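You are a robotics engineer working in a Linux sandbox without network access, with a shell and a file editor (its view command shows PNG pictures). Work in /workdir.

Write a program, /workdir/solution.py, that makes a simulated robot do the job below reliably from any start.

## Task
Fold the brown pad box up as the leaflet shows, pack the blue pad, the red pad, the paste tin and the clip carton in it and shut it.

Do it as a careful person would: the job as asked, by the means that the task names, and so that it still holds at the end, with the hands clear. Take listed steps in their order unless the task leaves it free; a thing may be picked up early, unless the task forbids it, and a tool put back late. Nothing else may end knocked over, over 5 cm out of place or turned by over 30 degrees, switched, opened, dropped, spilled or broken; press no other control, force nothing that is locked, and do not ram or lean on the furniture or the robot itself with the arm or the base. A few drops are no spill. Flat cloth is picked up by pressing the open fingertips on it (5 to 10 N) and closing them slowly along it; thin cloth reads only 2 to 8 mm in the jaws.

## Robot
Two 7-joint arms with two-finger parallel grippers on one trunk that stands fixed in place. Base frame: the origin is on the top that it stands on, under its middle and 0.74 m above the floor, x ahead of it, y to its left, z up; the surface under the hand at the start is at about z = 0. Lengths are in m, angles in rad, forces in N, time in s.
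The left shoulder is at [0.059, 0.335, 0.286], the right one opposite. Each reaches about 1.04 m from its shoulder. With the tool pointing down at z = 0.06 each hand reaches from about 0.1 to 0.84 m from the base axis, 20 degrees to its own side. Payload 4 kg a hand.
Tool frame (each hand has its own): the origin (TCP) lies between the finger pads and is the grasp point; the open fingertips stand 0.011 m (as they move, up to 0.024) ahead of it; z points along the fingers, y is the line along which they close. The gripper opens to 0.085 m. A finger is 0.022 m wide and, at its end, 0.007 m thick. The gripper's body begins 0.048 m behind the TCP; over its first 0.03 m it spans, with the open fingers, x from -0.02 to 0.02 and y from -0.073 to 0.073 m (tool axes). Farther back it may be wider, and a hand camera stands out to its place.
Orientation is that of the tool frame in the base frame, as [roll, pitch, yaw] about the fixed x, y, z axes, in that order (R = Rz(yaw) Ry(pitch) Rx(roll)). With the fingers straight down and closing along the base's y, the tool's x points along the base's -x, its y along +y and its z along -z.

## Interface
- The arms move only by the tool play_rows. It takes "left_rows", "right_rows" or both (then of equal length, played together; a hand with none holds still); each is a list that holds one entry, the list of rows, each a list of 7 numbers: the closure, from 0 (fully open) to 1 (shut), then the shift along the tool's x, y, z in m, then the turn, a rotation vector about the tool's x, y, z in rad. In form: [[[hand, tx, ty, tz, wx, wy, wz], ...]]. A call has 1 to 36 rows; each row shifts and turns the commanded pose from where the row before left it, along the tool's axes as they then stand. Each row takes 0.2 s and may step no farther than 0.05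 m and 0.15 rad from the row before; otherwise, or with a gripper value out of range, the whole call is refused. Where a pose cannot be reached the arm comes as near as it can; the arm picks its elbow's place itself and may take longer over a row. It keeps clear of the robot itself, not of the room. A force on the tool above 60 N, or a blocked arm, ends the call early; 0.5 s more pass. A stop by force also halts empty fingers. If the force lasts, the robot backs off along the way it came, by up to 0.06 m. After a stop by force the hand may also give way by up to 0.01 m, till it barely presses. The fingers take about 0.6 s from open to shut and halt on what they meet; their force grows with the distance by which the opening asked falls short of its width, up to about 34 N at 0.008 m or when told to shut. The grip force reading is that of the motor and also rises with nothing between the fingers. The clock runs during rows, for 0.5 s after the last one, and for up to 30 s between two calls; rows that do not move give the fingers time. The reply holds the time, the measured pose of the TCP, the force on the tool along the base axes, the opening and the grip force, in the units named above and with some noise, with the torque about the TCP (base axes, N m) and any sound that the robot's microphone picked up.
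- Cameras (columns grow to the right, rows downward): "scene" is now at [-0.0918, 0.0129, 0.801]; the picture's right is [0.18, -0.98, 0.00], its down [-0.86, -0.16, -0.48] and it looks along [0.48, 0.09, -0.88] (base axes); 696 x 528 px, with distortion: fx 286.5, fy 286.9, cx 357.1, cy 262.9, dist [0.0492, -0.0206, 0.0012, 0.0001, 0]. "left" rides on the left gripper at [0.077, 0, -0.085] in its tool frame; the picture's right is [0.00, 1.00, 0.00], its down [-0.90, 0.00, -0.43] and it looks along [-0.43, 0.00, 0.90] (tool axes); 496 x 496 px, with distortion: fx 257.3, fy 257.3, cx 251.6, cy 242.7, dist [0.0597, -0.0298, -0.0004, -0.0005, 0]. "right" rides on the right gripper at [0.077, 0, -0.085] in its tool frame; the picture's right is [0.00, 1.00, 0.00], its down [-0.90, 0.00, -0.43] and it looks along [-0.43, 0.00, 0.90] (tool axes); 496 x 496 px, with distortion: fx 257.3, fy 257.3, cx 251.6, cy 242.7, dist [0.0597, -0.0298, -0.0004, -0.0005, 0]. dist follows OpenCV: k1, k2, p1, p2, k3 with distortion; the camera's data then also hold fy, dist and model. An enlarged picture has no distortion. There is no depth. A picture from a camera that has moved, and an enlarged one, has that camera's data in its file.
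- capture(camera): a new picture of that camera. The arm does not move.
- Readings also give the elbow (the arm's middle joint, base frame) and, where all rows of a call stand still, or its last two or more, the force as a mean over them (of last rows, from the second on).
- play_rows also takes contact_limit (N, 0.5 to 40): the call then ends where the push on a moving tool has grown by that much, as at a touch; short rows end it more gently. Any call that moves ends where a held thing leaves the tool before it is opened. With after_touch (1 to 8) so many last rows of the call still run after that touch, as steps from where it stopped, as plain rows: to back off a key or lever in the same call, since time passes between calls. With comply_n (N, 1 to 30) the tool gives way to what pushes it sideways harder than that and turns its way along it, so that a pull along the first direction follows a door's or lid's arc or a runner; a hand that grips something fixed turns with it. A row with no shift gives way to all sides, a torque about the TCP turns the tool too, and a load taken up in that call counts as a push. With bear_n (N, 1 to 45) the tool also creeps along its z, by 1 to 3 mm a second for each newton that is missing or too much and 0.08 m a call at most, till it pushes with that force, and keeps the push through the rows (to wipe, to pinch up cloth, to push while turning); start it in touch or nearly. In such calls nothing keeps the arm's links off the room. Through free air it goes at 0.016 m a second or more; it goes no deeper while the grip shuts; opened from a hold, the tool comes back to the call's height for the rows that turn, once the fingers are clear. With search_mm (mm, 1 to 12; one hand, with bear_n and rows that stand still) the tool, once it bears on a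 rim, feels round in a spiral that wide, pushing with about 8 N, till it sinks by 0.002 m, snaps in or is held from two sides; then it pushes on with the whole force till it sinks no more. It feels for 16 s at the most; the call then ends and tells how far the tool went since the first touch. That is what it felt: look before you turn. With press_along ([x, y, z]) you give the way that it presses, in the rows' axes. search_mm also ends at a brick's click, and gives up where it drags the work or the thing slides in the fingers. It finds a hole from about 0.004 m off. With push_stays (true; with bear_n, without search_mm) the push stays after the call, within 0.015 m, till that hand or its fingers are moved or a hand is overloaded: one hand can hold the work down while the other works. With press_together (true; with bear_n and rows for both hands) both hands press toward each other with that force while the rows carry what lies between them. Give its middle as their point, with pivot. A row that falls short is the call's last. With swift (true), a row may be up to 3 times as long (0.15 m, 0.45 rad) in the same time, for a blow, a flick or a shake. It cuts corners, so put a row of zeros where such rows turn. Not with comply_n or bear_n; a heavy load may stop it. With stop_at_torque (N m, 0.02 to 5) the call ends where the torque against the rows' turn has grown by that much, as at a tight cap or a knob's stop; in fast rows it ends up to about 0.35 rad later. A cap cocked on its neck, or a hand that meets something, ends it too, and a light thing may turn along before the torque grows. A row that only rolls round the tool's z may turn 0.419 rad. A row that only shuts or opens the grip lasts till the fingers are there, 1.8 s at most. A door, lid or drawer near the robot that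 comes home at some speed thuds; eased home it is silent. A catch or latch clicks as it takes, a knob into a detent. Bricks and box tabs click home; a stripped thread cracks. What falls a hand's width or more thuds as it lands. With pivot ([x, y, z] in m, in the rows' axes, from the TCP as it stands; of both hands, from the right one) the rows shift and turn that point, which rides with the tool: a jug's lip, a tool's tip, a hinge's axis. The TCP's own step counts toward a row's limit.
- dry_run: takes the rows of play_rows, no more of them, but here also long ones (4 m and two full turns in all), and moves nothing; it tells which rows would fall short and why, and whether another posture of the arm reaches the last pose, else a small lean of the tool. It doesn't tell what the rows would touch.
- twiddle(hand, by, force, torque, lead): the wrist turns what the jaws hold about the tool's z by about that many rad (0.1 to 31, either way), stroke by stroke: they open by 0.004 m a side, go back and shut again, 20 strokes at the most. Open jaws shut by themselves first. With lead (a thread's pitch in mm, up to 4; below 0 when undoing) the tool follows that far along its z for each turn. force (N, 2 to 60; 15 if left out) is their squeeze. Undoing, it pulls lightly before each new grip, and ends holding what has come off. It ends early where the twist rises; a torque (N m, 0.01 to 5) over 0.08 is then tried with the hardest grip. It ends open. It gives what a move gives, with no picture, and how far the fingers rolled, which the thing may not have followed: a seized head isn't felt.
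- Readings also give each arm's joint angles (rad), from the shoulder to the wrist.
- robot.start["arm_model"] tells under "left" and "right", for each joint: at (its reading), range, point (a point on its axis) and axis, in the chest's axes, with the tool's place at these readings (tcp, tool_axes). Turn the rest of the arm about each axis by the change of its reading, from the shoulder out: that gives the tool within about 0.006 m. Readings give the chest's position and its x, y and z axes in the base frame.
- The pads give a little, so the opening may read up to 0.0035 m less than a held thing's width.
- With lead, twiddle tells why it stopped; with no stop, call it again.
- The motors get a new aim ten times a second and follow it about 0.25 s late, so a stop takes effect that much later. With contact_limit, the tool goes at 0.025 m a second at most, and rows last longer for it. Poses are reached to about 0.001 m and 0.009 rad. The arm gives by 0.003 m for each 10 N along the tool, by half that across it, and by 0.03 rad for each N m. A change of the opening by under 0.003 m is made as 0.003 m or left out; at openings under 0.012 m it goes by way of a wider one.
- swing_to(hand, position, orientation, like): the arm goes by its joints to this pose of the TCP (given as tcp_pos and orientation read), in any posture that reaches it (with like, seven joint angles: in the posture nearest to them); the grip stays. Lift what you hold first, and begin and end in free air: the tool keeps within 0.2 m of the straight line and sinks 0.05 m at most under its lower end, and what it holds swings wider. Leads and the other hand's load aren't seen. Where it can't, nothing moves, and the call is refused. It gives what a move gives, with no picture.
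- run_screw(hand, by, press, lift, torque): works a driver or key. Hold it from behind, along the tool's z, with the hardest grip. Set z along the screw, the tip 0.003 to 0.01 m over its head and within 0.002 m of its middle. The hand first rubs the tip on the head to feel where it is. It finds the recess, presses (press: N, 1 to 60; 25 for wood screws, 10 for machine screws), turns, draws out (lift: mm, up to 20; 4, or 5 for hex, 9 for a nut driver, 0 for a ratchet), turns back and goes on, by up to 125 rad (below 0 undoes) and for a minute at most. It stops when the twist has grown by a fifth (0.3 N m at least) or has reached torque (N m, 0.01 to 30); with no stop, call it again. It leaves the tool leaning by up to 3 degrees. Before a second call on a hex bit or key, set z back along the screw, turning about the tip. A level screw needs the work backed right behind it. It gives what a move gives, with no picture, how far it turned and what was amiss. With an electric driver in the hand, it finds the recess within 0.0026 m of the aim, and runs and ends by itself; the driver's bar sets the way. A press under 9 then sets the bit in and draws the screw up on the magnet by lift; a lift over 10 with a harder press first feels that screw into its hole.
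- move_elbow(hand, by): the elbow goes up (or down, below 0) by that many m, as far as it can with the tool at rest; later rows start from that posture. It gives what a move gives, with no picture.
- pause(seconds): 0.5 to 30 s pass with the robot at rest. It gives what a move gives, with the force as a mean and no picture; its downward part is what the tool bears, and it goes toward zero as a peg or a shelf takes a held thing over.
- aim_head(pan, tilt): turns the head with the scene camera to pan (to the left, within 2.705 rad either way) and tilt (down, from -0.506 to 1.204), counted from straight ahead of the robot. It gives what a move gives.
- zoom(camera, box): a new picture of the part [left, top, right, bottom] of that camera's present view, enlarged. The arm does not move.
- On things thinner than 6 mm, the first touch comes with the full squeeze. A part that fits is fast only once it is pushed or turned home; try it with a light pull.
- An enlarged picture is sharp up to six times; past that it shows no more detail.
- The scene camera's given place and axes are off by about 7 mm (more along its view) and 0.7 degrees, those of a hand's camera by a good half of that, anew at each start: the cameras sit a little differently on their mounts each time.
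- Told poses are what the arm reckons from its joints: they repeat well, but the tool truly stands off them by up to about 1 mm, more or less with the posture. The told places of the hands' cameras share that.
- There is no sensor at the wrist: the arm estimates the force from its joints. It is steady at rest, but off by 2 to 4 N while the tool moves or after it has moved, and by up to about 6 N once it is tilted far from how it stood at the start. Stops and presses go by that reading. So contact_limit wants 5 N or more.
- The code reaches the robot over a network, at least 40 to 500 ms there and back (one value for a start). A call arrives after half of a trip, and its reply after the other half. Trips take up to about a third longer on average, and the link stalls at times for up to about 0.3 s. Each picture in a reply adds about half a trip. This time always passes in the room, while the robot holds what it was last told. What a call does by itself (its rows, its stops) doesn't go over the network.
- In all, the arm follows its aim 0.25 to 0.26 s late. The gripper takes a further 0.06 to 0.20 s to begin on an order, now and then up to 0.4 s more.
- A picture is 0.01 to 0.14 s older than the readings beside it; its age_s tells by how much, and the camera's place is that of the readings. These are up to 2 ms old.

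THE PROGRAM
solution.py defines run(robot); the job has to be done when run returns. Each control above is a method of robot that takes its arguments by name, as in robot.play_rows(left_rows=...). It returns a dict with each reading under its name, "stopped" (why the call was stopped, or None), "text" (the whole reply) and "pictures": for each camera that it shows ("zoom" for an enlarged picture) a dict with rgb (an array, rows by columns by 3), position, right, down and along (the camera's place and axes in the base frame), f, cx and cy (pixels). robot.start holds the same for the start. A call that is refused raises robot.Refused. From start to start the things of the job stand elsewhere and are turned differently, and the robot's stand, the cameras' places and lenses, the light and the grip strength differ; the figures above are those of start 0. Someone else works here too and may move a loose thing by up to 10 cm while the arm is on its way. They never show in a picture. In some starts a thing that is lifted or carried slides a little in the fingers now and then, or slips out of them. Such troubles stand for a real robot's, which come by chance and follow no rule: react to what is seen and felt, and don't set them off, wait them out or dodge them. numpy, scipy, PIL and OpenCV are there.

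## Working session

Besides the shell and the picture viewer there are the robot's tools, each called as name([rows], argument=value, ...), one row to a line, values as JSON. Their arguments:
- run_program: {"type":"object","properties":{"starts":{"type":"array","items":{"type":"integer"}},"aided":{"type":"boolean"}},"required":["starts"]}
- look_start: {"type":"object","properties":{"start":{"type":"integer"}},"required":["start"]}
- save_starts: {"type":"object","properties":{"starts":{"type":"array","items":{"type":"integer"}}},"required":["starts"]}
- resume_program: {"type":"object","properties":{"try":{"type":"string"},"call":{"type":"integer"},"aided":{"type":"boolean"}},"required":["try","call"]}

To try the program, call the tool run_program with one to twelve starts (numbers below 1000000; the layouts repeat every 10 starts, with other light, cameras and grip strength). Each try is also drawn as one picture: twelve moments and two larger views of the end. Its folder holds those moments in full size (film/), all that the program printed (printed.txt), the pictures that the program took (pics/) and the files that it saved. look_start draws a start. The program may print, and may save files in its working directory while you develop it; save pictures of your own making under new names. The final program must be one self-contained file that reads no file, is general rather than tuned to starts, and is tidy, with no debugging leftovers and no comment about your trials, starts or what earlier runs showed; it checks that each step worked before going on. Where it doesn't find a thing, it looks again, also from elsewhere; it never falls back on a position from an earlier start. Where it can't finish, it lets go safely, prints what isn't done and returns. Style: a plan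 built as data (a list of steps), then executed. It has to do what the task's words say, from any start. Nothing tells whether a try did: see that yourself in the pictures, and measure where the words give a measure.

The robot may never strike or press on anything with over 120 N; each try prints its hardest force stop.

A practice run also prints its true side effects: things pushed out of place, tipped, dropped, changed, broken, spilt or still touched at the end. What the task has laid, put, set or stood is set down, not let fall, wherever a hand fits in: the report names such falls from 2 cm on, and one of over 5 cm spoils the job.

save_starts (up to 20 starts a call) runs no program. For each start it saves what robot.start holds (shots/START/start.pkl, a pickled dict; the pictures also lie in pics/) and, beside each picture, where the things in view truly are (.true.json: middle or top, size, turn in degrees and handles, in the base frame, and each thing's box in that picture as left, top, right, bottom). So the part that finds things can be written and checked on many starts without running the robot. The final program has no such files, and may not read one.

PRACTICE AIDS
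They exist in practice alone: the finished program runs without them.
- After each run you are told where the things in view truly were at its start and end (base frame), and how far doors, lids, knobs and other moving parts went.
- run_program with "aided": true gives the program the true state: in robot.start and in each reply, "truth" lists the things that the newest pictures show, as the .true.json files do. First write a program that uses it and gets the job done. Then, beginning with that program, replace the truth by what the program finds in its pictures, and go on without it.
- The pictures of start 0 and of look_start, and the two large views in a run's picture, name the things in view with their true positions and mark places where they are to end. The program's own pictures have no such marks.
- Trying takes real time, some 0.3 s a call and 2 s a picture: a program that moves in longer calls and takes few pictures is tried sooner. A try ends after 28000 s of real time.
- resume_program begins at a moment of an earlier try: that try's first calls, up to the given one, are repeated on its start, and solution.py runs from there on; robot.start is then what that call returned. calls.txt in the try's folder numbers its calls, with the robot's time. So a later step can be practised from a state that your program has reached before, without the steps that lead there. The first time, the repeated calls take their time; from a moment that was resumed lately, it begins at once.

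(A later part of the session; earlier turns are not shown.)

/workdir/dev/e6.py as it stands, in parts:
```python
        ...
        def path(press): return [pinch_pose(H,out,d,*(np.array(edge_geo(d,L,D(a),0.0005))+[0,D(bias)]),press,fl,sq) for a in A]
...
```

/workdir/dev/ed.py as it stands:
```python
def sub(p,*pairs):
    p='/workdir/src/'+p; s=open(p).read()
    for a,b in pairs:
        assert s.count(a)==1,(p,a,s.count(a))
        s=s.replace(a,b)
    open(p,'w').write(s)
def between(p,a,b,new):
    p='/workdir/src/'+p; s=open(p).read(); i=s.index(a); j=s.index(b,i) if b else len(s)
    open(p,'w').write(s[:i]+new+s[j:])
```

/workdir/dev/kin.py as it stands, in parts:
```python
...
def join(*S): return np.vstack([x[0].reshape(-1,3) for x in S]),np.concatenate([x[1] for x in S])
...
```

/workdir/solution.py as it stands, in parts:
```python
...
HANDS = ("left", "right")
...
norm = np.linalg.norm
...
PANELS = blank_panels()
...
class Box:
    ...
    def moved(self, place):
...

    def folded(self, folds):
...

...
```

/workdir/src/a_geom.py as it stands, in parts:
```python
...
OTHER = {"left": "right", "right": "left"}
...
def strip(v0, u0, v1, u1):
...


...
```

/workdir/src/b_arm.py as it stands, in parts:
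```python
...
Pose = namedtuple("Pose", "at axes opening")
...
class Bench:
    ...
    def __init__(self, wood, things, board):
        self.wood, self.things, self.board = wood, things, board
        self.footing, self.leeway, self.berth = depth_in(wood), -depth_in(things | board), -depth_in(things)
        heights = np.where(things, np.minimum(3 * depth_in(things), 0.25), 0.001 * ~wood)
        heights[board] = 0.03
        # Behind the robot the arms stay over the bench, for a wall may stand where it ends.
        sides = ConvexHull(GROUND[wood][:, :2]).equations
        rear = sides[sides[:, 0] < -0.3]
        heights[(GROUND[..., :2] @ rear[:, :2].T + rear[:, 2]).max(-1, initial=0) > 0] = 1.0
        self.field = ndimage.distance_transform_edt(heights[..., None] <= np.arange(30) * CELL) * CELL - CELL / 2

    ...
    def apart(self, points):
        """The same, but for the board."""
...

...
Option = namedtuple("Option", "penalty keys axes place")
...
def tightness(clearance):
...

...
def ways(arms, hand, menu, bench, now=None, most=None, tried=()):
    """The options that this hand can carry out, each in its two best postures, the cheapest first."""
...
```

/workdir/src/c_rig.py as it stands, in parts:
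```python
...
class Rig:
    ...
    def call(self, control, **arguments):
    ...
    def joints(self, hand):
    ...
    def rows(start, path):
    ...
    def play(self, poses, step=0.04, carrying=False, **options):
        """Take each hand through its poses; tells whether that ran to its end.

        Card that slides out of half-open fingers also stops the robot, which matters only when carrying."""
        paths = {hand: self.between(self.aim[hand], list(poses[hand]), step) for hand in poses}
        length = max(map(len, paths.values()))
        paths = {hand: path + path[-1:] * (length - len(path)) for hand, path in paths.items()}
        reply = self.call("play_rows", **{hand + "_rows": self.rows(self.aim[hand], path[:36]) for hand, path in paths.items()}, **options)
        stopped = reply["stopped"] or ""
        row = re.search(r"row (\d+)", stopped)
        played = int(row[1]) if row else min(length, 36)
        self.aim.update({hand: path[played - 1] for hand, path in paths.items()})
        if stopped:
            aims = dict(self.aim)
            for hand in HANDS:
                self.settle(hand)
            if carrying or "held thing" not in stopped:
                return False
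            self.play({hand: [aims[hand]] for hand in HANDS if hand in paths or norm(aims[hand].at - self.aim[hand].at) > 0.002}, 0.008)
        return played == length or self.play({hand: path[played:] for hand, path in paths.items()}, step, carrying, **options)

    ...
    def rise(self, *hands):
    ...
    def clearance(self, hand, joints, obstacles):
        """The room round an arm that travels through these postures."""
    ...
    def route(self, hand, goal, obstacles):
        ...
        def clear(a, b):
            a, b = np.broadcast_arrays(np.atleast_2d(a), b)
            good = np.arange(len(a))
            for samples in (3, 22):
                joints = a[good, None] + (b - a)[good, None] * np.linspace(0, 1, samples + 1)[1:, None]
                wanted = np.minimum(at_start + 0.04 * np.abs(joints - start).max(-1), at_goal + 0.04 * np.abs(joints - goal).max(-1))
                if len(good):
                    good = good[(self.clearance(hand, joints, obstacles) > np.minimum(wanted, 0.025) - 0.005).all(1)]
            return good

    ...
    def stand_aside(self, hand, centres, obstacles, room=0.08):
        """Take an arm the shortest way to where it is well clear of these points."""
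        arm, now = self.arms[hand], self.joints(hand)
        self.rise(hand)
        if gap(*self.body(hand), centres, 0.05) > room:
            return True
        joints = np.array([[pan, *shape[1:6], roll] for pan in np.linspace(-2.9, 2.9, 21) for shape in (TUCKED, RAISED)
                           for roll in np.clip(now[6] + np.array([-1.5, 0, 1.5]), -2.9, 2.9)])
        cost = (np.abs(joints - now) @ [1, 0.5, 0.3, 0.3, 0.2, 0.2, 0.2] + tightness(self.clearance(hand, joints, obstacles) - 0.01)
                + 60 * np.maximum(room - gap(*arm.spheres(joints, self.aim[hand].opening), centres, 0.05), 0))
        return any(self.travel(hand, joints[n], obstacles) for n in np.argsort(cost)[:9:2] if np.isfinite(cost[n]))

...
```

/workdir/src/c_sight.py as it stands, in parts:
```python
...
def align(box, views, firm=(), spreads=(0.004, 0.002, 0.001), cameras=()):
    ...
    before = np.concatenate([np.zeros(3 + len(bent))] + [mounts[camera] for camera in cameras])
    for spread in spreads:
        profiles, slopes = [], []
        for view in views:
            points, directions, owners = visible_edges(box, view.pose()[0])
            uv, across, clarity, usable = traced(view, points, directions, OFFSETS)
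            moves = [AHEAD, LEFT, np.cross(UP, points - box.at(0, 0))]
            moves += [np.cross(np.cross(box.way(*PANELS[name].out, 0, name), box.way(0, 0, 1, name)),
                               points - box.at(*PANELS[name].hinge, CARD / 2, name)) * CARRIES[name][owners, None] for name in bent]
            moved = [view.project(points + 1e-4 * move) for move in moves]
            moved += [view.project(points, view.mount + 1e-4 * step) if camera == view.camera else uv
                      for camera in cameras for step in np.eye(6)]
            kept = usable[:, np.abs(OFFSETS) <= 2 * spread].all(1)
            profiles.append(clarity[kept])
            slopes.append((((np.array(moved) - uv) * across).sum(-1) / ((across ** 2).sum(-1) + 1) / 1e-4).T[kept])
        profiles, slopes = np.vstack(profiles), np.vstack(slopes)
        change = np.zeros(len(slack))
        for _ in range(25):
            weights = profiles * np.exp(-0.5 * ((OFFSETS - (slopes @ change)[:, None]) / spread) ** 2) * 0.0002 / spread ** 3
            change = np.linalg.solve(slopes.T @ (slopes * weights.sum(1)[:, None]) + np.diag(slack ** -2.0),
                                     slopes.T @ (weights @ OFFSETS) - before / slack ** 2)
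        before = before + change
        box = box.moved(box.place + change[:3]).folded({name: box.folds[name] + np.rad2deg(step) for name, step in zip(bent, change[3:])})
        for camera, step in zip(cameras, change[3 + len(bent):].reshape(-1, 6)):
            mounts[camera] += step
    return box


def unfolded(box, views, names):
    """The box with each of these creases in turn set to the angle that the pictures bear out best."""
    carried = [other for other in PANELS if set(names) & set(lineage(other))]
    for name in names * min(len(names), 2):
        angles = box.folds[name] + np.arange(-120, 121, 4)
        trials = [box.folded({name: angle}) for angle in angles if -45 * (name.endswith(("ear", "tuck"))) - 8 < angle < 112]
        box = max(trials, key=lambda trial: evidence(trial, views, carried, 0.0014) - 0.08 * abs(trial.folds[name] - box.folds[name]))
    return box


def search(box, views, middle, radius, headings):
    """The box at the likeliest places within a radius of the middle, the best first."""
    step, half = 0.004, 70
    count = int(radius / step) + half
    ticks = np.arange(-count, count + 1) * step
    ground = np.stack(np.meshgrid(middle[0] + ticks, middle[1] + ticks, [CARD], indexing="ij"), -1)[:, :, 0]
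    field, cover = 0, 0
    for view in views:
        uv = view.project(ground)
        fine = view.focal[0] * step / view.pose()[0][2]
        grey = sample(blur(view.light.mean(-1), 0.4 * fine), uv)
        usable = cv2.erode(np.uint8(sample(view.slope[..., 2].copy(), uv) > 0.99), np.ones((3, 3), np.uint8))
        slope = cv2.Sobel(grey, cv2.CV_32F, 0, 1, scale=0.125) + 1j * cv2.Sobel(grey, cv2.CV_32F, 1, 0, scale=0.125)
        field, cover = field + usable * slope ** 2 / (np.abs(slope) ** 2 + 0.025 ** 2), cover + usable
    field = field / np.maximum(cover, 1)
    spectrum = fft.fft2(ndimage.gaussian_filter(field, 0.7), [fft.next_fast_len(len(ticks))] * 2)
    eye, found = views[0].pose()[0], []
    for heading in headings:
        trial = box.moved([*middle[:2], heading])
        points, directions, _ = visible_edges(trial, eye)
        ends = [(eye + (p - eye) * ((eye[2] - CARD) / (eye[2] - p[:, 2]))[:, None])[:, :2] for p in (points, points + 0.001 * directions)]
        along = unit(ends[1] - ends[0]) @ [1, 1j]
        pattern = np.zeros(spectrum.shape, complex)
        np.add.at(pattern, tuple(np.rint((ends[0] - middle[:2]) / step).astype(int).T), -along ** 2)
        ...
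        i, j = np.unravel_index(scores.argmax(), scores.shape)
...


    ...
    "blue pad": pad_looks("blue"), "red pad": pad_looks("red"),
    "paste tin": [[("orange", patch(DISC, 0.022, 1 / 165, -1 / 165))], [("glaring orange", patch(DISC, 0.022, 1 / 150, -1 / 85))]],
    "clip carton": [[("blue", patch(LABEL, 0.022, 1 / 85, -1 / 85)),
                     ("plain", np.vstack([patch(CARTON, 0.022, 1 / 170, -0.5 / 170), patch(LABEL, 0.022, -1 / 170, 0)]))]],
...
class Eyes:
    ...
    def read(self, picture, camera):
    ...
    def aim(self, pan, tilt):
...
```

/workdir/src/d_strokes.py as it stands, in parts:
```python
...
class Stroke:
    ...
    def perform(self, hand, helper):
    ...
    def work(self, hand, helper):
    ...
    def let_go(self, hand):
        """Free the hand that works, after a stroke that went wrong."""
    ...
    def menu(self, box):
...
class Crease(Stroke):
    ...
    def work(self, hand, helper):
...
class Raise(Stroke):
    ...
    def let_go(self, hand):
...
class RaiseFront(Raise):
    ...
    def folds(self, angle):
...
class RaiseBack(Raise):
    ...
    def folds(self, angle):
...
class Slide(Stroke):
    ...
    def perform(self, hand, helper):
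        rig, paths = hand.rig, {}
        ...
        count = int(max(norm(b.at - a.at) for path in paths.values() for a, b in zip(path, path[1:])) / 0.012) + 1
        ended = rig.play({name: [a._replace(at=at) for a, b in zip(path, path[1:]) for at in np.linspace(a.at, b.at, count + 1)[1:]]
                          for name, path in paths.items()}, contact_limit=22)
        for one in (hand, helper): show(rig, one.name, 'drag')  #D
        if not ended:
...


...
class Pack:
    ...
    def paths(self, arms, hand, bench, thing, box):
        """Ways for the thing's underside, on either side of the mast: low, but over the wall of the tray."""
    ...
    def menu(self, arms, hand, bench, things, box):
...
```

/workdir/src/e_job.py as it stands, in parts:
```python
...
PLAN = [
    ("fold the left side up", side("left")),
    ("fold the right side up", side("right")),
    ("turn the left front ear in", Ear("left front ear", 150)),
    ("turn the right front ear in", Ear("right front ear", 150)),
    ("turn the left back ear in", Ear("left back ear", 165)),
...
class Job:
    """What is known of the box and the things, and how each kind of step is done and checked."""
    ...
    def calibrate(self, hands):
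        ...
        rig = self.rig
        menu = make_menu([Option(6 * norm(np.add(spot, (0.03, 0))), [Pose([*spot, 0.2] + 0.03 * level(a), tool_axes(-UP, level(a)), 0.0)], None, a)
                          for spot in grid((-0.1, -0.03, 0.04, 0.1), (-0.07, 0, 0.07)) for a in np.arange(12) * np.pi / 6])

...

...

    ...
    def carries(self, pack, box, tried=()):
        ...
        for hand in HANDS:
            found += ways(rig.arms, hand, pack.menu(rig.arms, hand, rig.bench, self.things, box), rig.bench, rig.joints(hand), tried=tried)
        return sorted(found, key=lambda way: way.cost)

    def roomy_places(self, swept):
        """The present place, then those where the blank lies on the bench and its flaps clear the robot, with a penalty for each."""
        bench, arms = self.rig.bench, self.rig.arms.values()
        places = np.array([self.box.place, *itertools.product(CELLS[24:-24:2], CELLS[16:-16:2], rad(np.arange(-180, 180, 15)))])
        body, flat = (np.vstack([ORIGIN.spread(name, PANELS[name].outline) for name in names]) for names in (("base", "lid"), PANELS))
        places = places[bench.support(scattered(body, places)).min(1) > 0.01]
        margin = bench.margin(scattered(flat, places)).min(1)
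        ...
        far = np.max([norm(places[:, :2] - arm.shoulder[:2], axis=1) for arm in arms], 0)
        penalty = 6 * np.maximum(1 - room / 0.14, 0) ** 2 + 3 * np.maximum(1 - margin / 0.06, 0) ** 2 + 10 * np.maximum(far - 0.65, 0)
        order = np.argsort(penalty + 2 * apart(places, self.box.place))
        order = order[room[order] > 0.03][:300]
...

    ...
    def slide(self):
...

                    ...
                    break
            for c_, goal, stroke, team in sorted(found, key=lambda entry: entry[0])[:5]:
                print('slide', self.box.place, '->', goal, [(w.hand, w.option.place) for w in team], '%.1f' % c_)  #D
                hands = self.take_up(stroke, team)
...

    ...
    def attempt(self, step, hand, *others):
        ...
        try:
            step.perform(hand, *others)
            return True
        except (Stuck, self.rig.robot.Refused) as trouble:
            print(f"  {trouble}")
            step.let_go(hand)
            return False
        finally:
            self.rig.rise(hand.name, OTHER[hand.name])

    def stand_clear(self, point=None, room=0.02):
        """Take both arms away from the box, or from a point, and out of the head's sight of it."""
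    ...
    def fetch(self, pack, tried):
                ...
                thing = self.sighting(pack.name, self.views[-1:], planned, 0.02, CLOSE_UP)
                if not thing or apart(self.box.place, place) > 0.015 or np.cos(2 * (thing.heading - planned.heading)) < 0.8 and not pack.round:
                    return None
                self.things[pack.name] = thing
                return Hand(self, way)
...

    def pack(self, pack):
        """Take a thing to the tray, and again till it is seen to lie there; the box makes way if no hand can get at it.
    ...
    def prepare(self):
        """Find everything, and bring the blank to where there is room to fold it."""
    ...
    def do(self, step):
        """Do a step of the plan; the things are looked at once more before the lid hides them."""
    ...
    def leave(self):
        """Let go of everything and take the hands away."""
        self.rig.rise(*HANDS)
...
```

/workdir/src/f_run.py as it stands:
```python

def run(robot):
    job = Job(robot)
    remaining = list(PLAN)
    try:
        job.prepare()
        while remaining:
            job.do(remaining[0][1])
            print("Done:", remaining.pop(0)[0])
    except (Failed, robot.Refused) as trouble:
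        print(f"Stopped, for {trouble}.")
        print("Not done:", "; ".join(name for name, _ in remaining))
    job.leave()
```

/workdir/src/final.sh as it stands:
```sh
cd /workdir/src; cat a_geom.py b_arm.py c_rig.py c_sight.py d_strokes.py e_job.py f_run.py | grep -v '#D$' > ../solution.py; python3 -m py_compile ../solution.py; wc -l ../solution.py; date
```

```bash
cd /workdir/dev; python3 - <<'E'
from ed import *
sub('e_job.py',
("for c_, goal, stroke, team in sorted","for _, goal, stroke, team in sorted"),
("[(w.hand, w.option.place) for w in team], '%.1f' % c_)  #D","[(w.hand, w.option.place) for w in team])  #D"),
("""        try:
            step.perform(hand, *others)
            return True
        except (Stuck, self.rig.robot.Refused) as trouble:
            print(f"  {trouble}")
            step.let_go(hand)
            return False
        finally:
            self.rig.rise(hand.name, OTHER[hand.name])
""","""        finished = False
        try:
            step.perform(hand, *others)
            finished = True
        except (Stuck, self.rig.robot.Refused) as trouble:
            print(f"  {trouble}")
        finally:
            if not finished:
                step.let_go(hand)
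            self.rig.rise(hand.name, OTHER[hand.name])
        return finished
"""),
('''"""Let go of everything and take the hands away."""''','''"""Take the hands away from the work."""'''))
open('/workdir/src/f_run.py','w').write('''

def run(robot):
    job = Job(robot)
    remaining = list(PLAN)
    try:
        job.prepare()
        while remaining:
            job.do(remaining[0][1])
            print("Done:", remaining.pop(0)[0])
    except Exception as trouble:  # whatever it is, the hands are still taken away
        print(f"Stopped: {trouble}")
        print("Not done:", "; ".join(name for name, _ in remaining))
    job.leave()
''')
open('/workdir/dev/tidy.py','w').write('''import re, sys
s = sys.stdin.read()
s = re.sub(r"\\n+(# -{20,})", r"\\n\\n\\n\\1", s)
s = re.sub(r"\\n{4,}", "\\n\\n\\n", s)
s = s.replace("import Rotation\\n\\n\\n#", "import Rotation\\n\\n#")
sys.stdout.write(s.strip("\\n") + "\\n")
''')
open('/workdir/src/final.sh','w').write("""cd /workdir/src; cat a_geom.py b_arm.py c_rig.py c_sight.py d_strokes.py e_job.py f_run.py | grep -v '#D$' | python3 ../dev/tidy.py > ../solution.py; python3 -m py_compile ../solution.py; wc -l ../solution.py; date
""")
E
cd /workdir; sh src/final.sh; grep -n "print(\|show(\|note(\|check(\|check_thing\|time\.\|sys\.\|#D\|truth\|open(" solution.py; python3 -m pyflakes solution.py 2>&1 | head; awk 'length>130' solution.py | wc -l; awk '{ if (length>m) m=length } END {print m}' solution.py; grep -n "  # \|^ *# [A-Z]" solution.py | cut -c1-200
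```

```text
2498 ../solution.py
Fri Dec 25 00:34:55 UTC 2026
1866:def footprint(name, thing):
1907:        return self.room(footprint(self.name, thing), packed) > -0.002
1913:        shape = np.vstack([footprint(self.name, Thing(np.zeros(3), np.pi / 2)), fingers])
1957:        neighbours = np.vstack([footprint(name, other) for name, other in things.items() if name != self.name]) * [1, 1, 0]
2370:            print(f"  {trouble}")
2494:            print("Done:", remaining.pop(0)[0])
2496:        print(f"Stopped: {trouble}")
2497:        print("Not done:", "; ".join(name for name, _ in remaining))
python3.13: No module named pyflakes
16
147
99:# Flat coordinates of the blank: v toward the front wall, u to the left, from the middle of the base.
200:# Capsules (end, end, radius) round the camera mast with its foot, bracket and head.
325:        # Behind the robot the arms stay over the bench, for a wall may stand where it ends.
608:        trees = [[[start]], [[goal]]]  # the ways found so far from each end
756:        self.tint = soft[..., :2] - soft[..., 1:] - np.float32(cast)  # red over green, green over blue
761:            self.brown &= rows < 0.625 + 0.7 * np.maximum(np.abs(columns - 0.5) - 0.14, 0)  # below that is the gripper
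762:        sharp = blur(np.log(picture["rgb"] + np.float32(6)), 0.6)  # keeps the narrow rims of the pads
766:        glare = (soft[..., 0] > 5.53) & (yellow > 0.12)  # red is overexposed there, so tints can only be compared
1023:Thing = namedtuple("Thing", "at heading")  # the middle of its underside, and the direction of its length
1057:LOOKS = {  # for each way that a thing may lie: (colour, weighted points), all of which have to fit
1064:CLOSE_UP = 0.45  # the likeness to ask for where a thing is partly hidden or its height is in doubt
1199:# Poses are worked out in the box's own frame; a Hand goes through them at the place where the box lies.
1202:STIFFNESS = np.array([1500.0, 2600.0])  # of the arm at the fingertip, level and upright, N/m
1294:    moving = ()                      # the panels that it moves
1295:    stages = ()                      # the folds at each key pose
1296:    result = {}                      # the folds that it leaves
1297:    locks = {}                       # those of them that can no longer give
1298:    spots = BASE_SPOTS               # where the other hand may hold the box down
1299:    meetings = ((slice(None), -1),)  # key poses of the two hands that occur together
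1301:    hold = 35                        # the push of the hand that holds, N
1302:    fair = 1.3                       # what it costs where there is plenty of room
1391:    easing = (35, 60), (1, 0.6)  # the share of the push along the flap that is kept at these angles
1474:        # The flap stays a little raised, so the tip can now come under it.
1622:    # (v, z) of the outer fingertip, outward lean, opening
1651:        # The tabs rub hard on the base, so the arm helps the jaws by pulling away from the hand that holds.
1660:        # Without the click of its tabs the inner wall springs back, and would hang on a finger.
1721:        # The tip starts low, so that it draws the lid up: the least push toward the hinge would buckle it.
1754:    # (lid, tuck, how far the tip is sent into the card)
1862:TRAY = np.array([[-0.066, -0.1135], [0.053, 0.1135]])  # (v, u) of the floor on which the lid's flaps do not come down
2092:    # ------------------------------------------------------------ looking
2209:    # ------------------------------------------------------------ choosing
2304:    # ------------------------------------------------------------ doing
2495:    except Exception as trouble:  # whatever it is, the hands are still taken away
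```

```bash
cd /workdir; cat > dev/lint.py <<'E'
import ast, re, builtins, collections
s=open('/workdir/solution.py').read(); t=ast.parse(s)
names=collections.Counter(re.findall(r'[A-Za-z_]\w*', s))
defs=[]
for n in ast.walk(t):
    if isinstance(n,(ast.FunctionDef,ast.ClassDef)): defs.append(n.name)
    if isinstance(n,ast.Import): defs+= [a.asname or a.name for a in n.names]
    if isinstance(n,ast.ImportFrom): defs+= [a.asname or a.name for a in n.names]
for n in t.body:
    if isinstance(n,ast.Assign):
        defs+=[x.id for g in n.targets for x in ast.walk(g) if isinstance(x,ast.Name)]
print('once:',[d for d in defs if names[d]<2])
# unused locals / args, undefined globals
glob=set(defs)|set(dir(builtins))
for f in ast.walk(t):
    if isinstance(f,ast.FunctionDef):
        st={x.id for x in ast.walk(f) if isinstance(x,ast.Name) and isinstance(x.ctx,ast.Store)}
        ld={x.id for x in ast.walk(f) if isinstance(x,ast.Name) and isinstance(x.ctx,ast.Load)}
        ar={a.arg for x in ast.walk(f) if isinstance(x,ast.arguments) for a in x.args+x.kwonlyargs+[x.vararg,x.kwarg] if a}
        un=st-ld-{'_'}
        if un: print('unused local',f.name,f.lineno,un)
import symtable
def walk(tb):
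    for sy in tb.get_symbols():
        if sy.is_global() and sy.is_referenced() and sy.get_name() not in glob: print('undefined',tb.get_name(),sy.get_name())
    for c in tb.get_children(): walk(c)
walk(symtable.symtable(s,'s','exec'))
attrs=collections.Counter(x.attr for x in ast.walk(t) if isinstance(x,ast.Attribute) and isinstance(x.ctx,ast.Load))
print('attrs never read:',{x.attr for x in ast.walk(t) if isinstance(x,ast.Attribute) and isinstance(x.ctx,ast.Store)}-set(attrs))
for i,l in enumerate(s.split('\n'),1):
    if len(l)>130: print(i,len(l),l.strip()[:60])
E
python3 dev/lint.py; python3 -c "import solution"
```

```text
once: ['run']
undefined top name
undefined top panel
undefined top a
undefined top b
undefined top r
undefined top other
attrs never read: {'wood'}
541 139 reply = self.call("play_rows", **{hand + "_rows": self.rows(
552 136 self.play({hand: [aims[hand]] for hand in HANDS if hand in p
601 133 wanted = np.minimum(at_start + 0.04 * np.abs(joints - start)
688 132 cost = (np.abs(joints - now) @ [1, 0.5, 0.3, 0.3, 0.2, 0.2, 
916 132 points - box.at(*PANELS[name].hinge, CARD / 2, name)) * CARR
930 138 box = box.moved(box.place + change[:3]).folded({name: box.fo
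942 134 box = max(trials, key=lambda trial: evidence(trial, views, c
966 138 ends = [(eye + (p - eye) * ((eye[2] - CARD) / (eye[2] - p[:,
1059 131 "paste tin": [[("orange", patch(DISC, 0.022, 1 / 165, -1 / 1
1823 132 ended = rig.play({name: [a._replace(at=at) for a, b in zip(p
2182 147 menu = make_menu([Option(6 * norm(np.add(spot, (0.03, 0))), 
2230 139 found += ways(rig.arms, hand, pack.menu(rig.arms, hand, rig.
2234 133 """The present place, then those where the blank lies on the
2237 134 body, flat = (np.vstack([ORIGIN.spread(name, PANELS[name].ou
2244 134 penalty = 6 * np.maximum(1 - room / 0.14, 0) ** 2 + 3 * np.m
2433 143 if not thing or apart(self.box.place, place) > 0.015 or np.c
```

```bash
cd /workdir/dev; cp ../solution.py /tmp/before.py; python3 - <<'E'
from ed import *
sub('b_arm.py',("        self.wood, self.things, self.board = wood, things, board\n","        self.board = board\n        self.wood, self.things = wood, things  #D\n"))
sub('c_rig.py',
("""        reply = self.call("play_rows", **{hand + "_rows": self.rows(self.aim[hand], path[:36]) for hand, path in paths.items()}, **options)
""","""        rows = {hand + "_rows": self.rows(self.aim[hand], path[:36]) for hand, path in paths.items()}
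        reply = self.call("play_rows", **rows, **options)
"""),
("""            self.play({hand: [aims[hand]] for hand in HANDS if hand in paths or norm(aims[hand].at - self.aim[hand].at) > 0.002}, 0.008)
""","""            strayed = [hand for hand in HANDS if hand in paths or norm(aims[hand].at - self.aim[hand].at) > 0.002]
            self.play({hand: [aims[hand]] for hand in strayed}, 0.008)
"""),
("""np.minimum(at_start + 0.04 * np.abs(joints - start).max(-1), at_goal + 0.04""","""np.minimum(at_start + 0.04 * np.abs(joints - start).max(-1),
                                    at_goal + 0.04"""),
("""0.2, 0.2, 0.2] + tightness(self.clearance(hand, joints, obstacles) - 0.01)
""","""0.2, 0.2, 0.2]
                + tightness(self.clearance(hand, joints, obstacles) - 0.01)
"""))
sub('c_sight.py',
("""CARRIES[name][owners, None] for name in bent]""","""CARRIES[name][owners, None]
                      for name in bent]"""),
("""        box = box.moved(box.place + change[:3]).folded({name: box.folds[name] + np.rad2deg(step) for name, step in zip(bent, change[3:])})
""","""        folds = {name: box.folds[name] + np.rad2deg(step) for name, step in zip(bent, change[3:])}
        box = box.moved(box.place + change[:3]).folded(folds)
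"""),
("""carried, 0.0014) - 0.08 * abs(trial.folds[name] - box.folds[name]))""","""carried, 0.0014)
                  - 0.08 * abs(trial.folds[name] - box.folds[name]))"""),
("""[:, None])[:, :2] for p in (points, points + 0.001 * directions)]""","""[:, None])[:, :2]
                for p in (points, points + 0.001 * directions)]"""),
("""-1 / 165))], [("glaring orange",""","""-1 / 165))],
                  [("glaring orange","""))
sub('d_strokes.py',
("""        ended = rig.play({name: [a._replace(at=at) for a, b in zip(path, path[1:]) for at in np.linspace(a.at, b.at, count + 1)[1:]]
""","""        ended = rig.play({name: [a._replace(at=at) for a, b in zip(path, path[1:])
                                 for at in np.linspace(a.at, b.at, count + 1)[1:]]
"""))
sub('e_job.py',
("""Option(6 * norm(np.add(spot, (0.03, 0))), [Pose(""","""Option(6 * norm(np.add(spot, (0.03, 0))),
                                 [Pose("""),
("""            found += ways(rig.arms, hand, pack.menu(rig.arms, hand, rig.bench, self.things, box), rig.bench, rig.joints(hand), tried=tried)
""","""            menu = pack.menu(rig.arms, hand, rig.bench, self.things, box)
            found += ways(rig.arms, hand, menu, rig.bench, rig.joints(hand), tried=tried)
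"""),
("and its flaps clear the robot, with a penalty for each.","and its flaps clear the robot, with penalties."),
("""for name in names]) for names in (("base", "lid"), PANELS))""","""for name in names])
                      for names in (("base", "lid"), PANELS))"""),
("""        penalty = 6 * np.maximum(1 - room / 0.14, 0) ** 2 + 3 * np.maximum(1 - margin / 0.06, 0) ** 2 + 10 * np.maximum(far - 0.65, 0)
""","""        penalty = (6 * np.maximum(1 - room / 0.14, 0) ** 2 + 3 * np.maximum(1 - margin / 0.06, 0) ** 2
                   + 10 * np.maximum(far - 0.65, 0))
"""),
("""                if not thing or apart(self.box.place, place) > 0.015 or np.cos(2 * (thing.heading - planned.heading)) < 0.8 and not pack.round:
                    return None
""","""                turned = thing and not pack.round and np.cos(2 * (thing.heading - planned.heading)) < 0.8
                if not thing or turned or apart(self.box.place, place) > 0.015:
                    return None
"""))
E
cd /workdir; sh src/final.sh; python3 dev/lint.py | grep -v "undefined top"; python3 -c "import solution"; diff /tmp/before.py solution.py | grep -c '^>' ; sed -n 1,16p solution.py; tail -22 solution.py; cp solution.py dev/final_v1.py
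```

```text
2513 ../solution.py
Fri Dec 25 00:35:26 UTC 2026
once: ['run']
attrs never read: set()
32
"""Fold a die-cut mailer box, pack it and shut it with two arms."""
import itertools
import re
from collections import namedtuple

import cv2
import numpy as np
from scipy import fft, ndimage
from scipy.optimize import least_squares
from scipy.spatial import ConvexHull
from scipy.spatial.transform import Rotation

# ---------------------------------------------------------------- geometry

AHEAD, LEFT, UP = np.eye(3)
HANDS = ("left", "right")
                self.pack(pack)
        (self.fold if isinstance(step, Stroke) else self.pack)(step)

    def leave(self):
        """Take the hands away from the work."""
        self.rig.rise(*HANDS)
        if self.rig.bench:
            self.stand_clear()


def run(robot):
    job = Job(robot)
    remaining = list(PLAN)
    try:
        job.prepare()
        while remaining:
            job.do(remaining[0][1])
            print("Done:", remaining.pop(0)[0])
    except Exception as trouble:  # whatever it is, the hands are still taken away
        print(f"Stopped: {trouble}")
        print("Not done:", "; ".join(name for name, _ in remaining))
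    job.leave()
```

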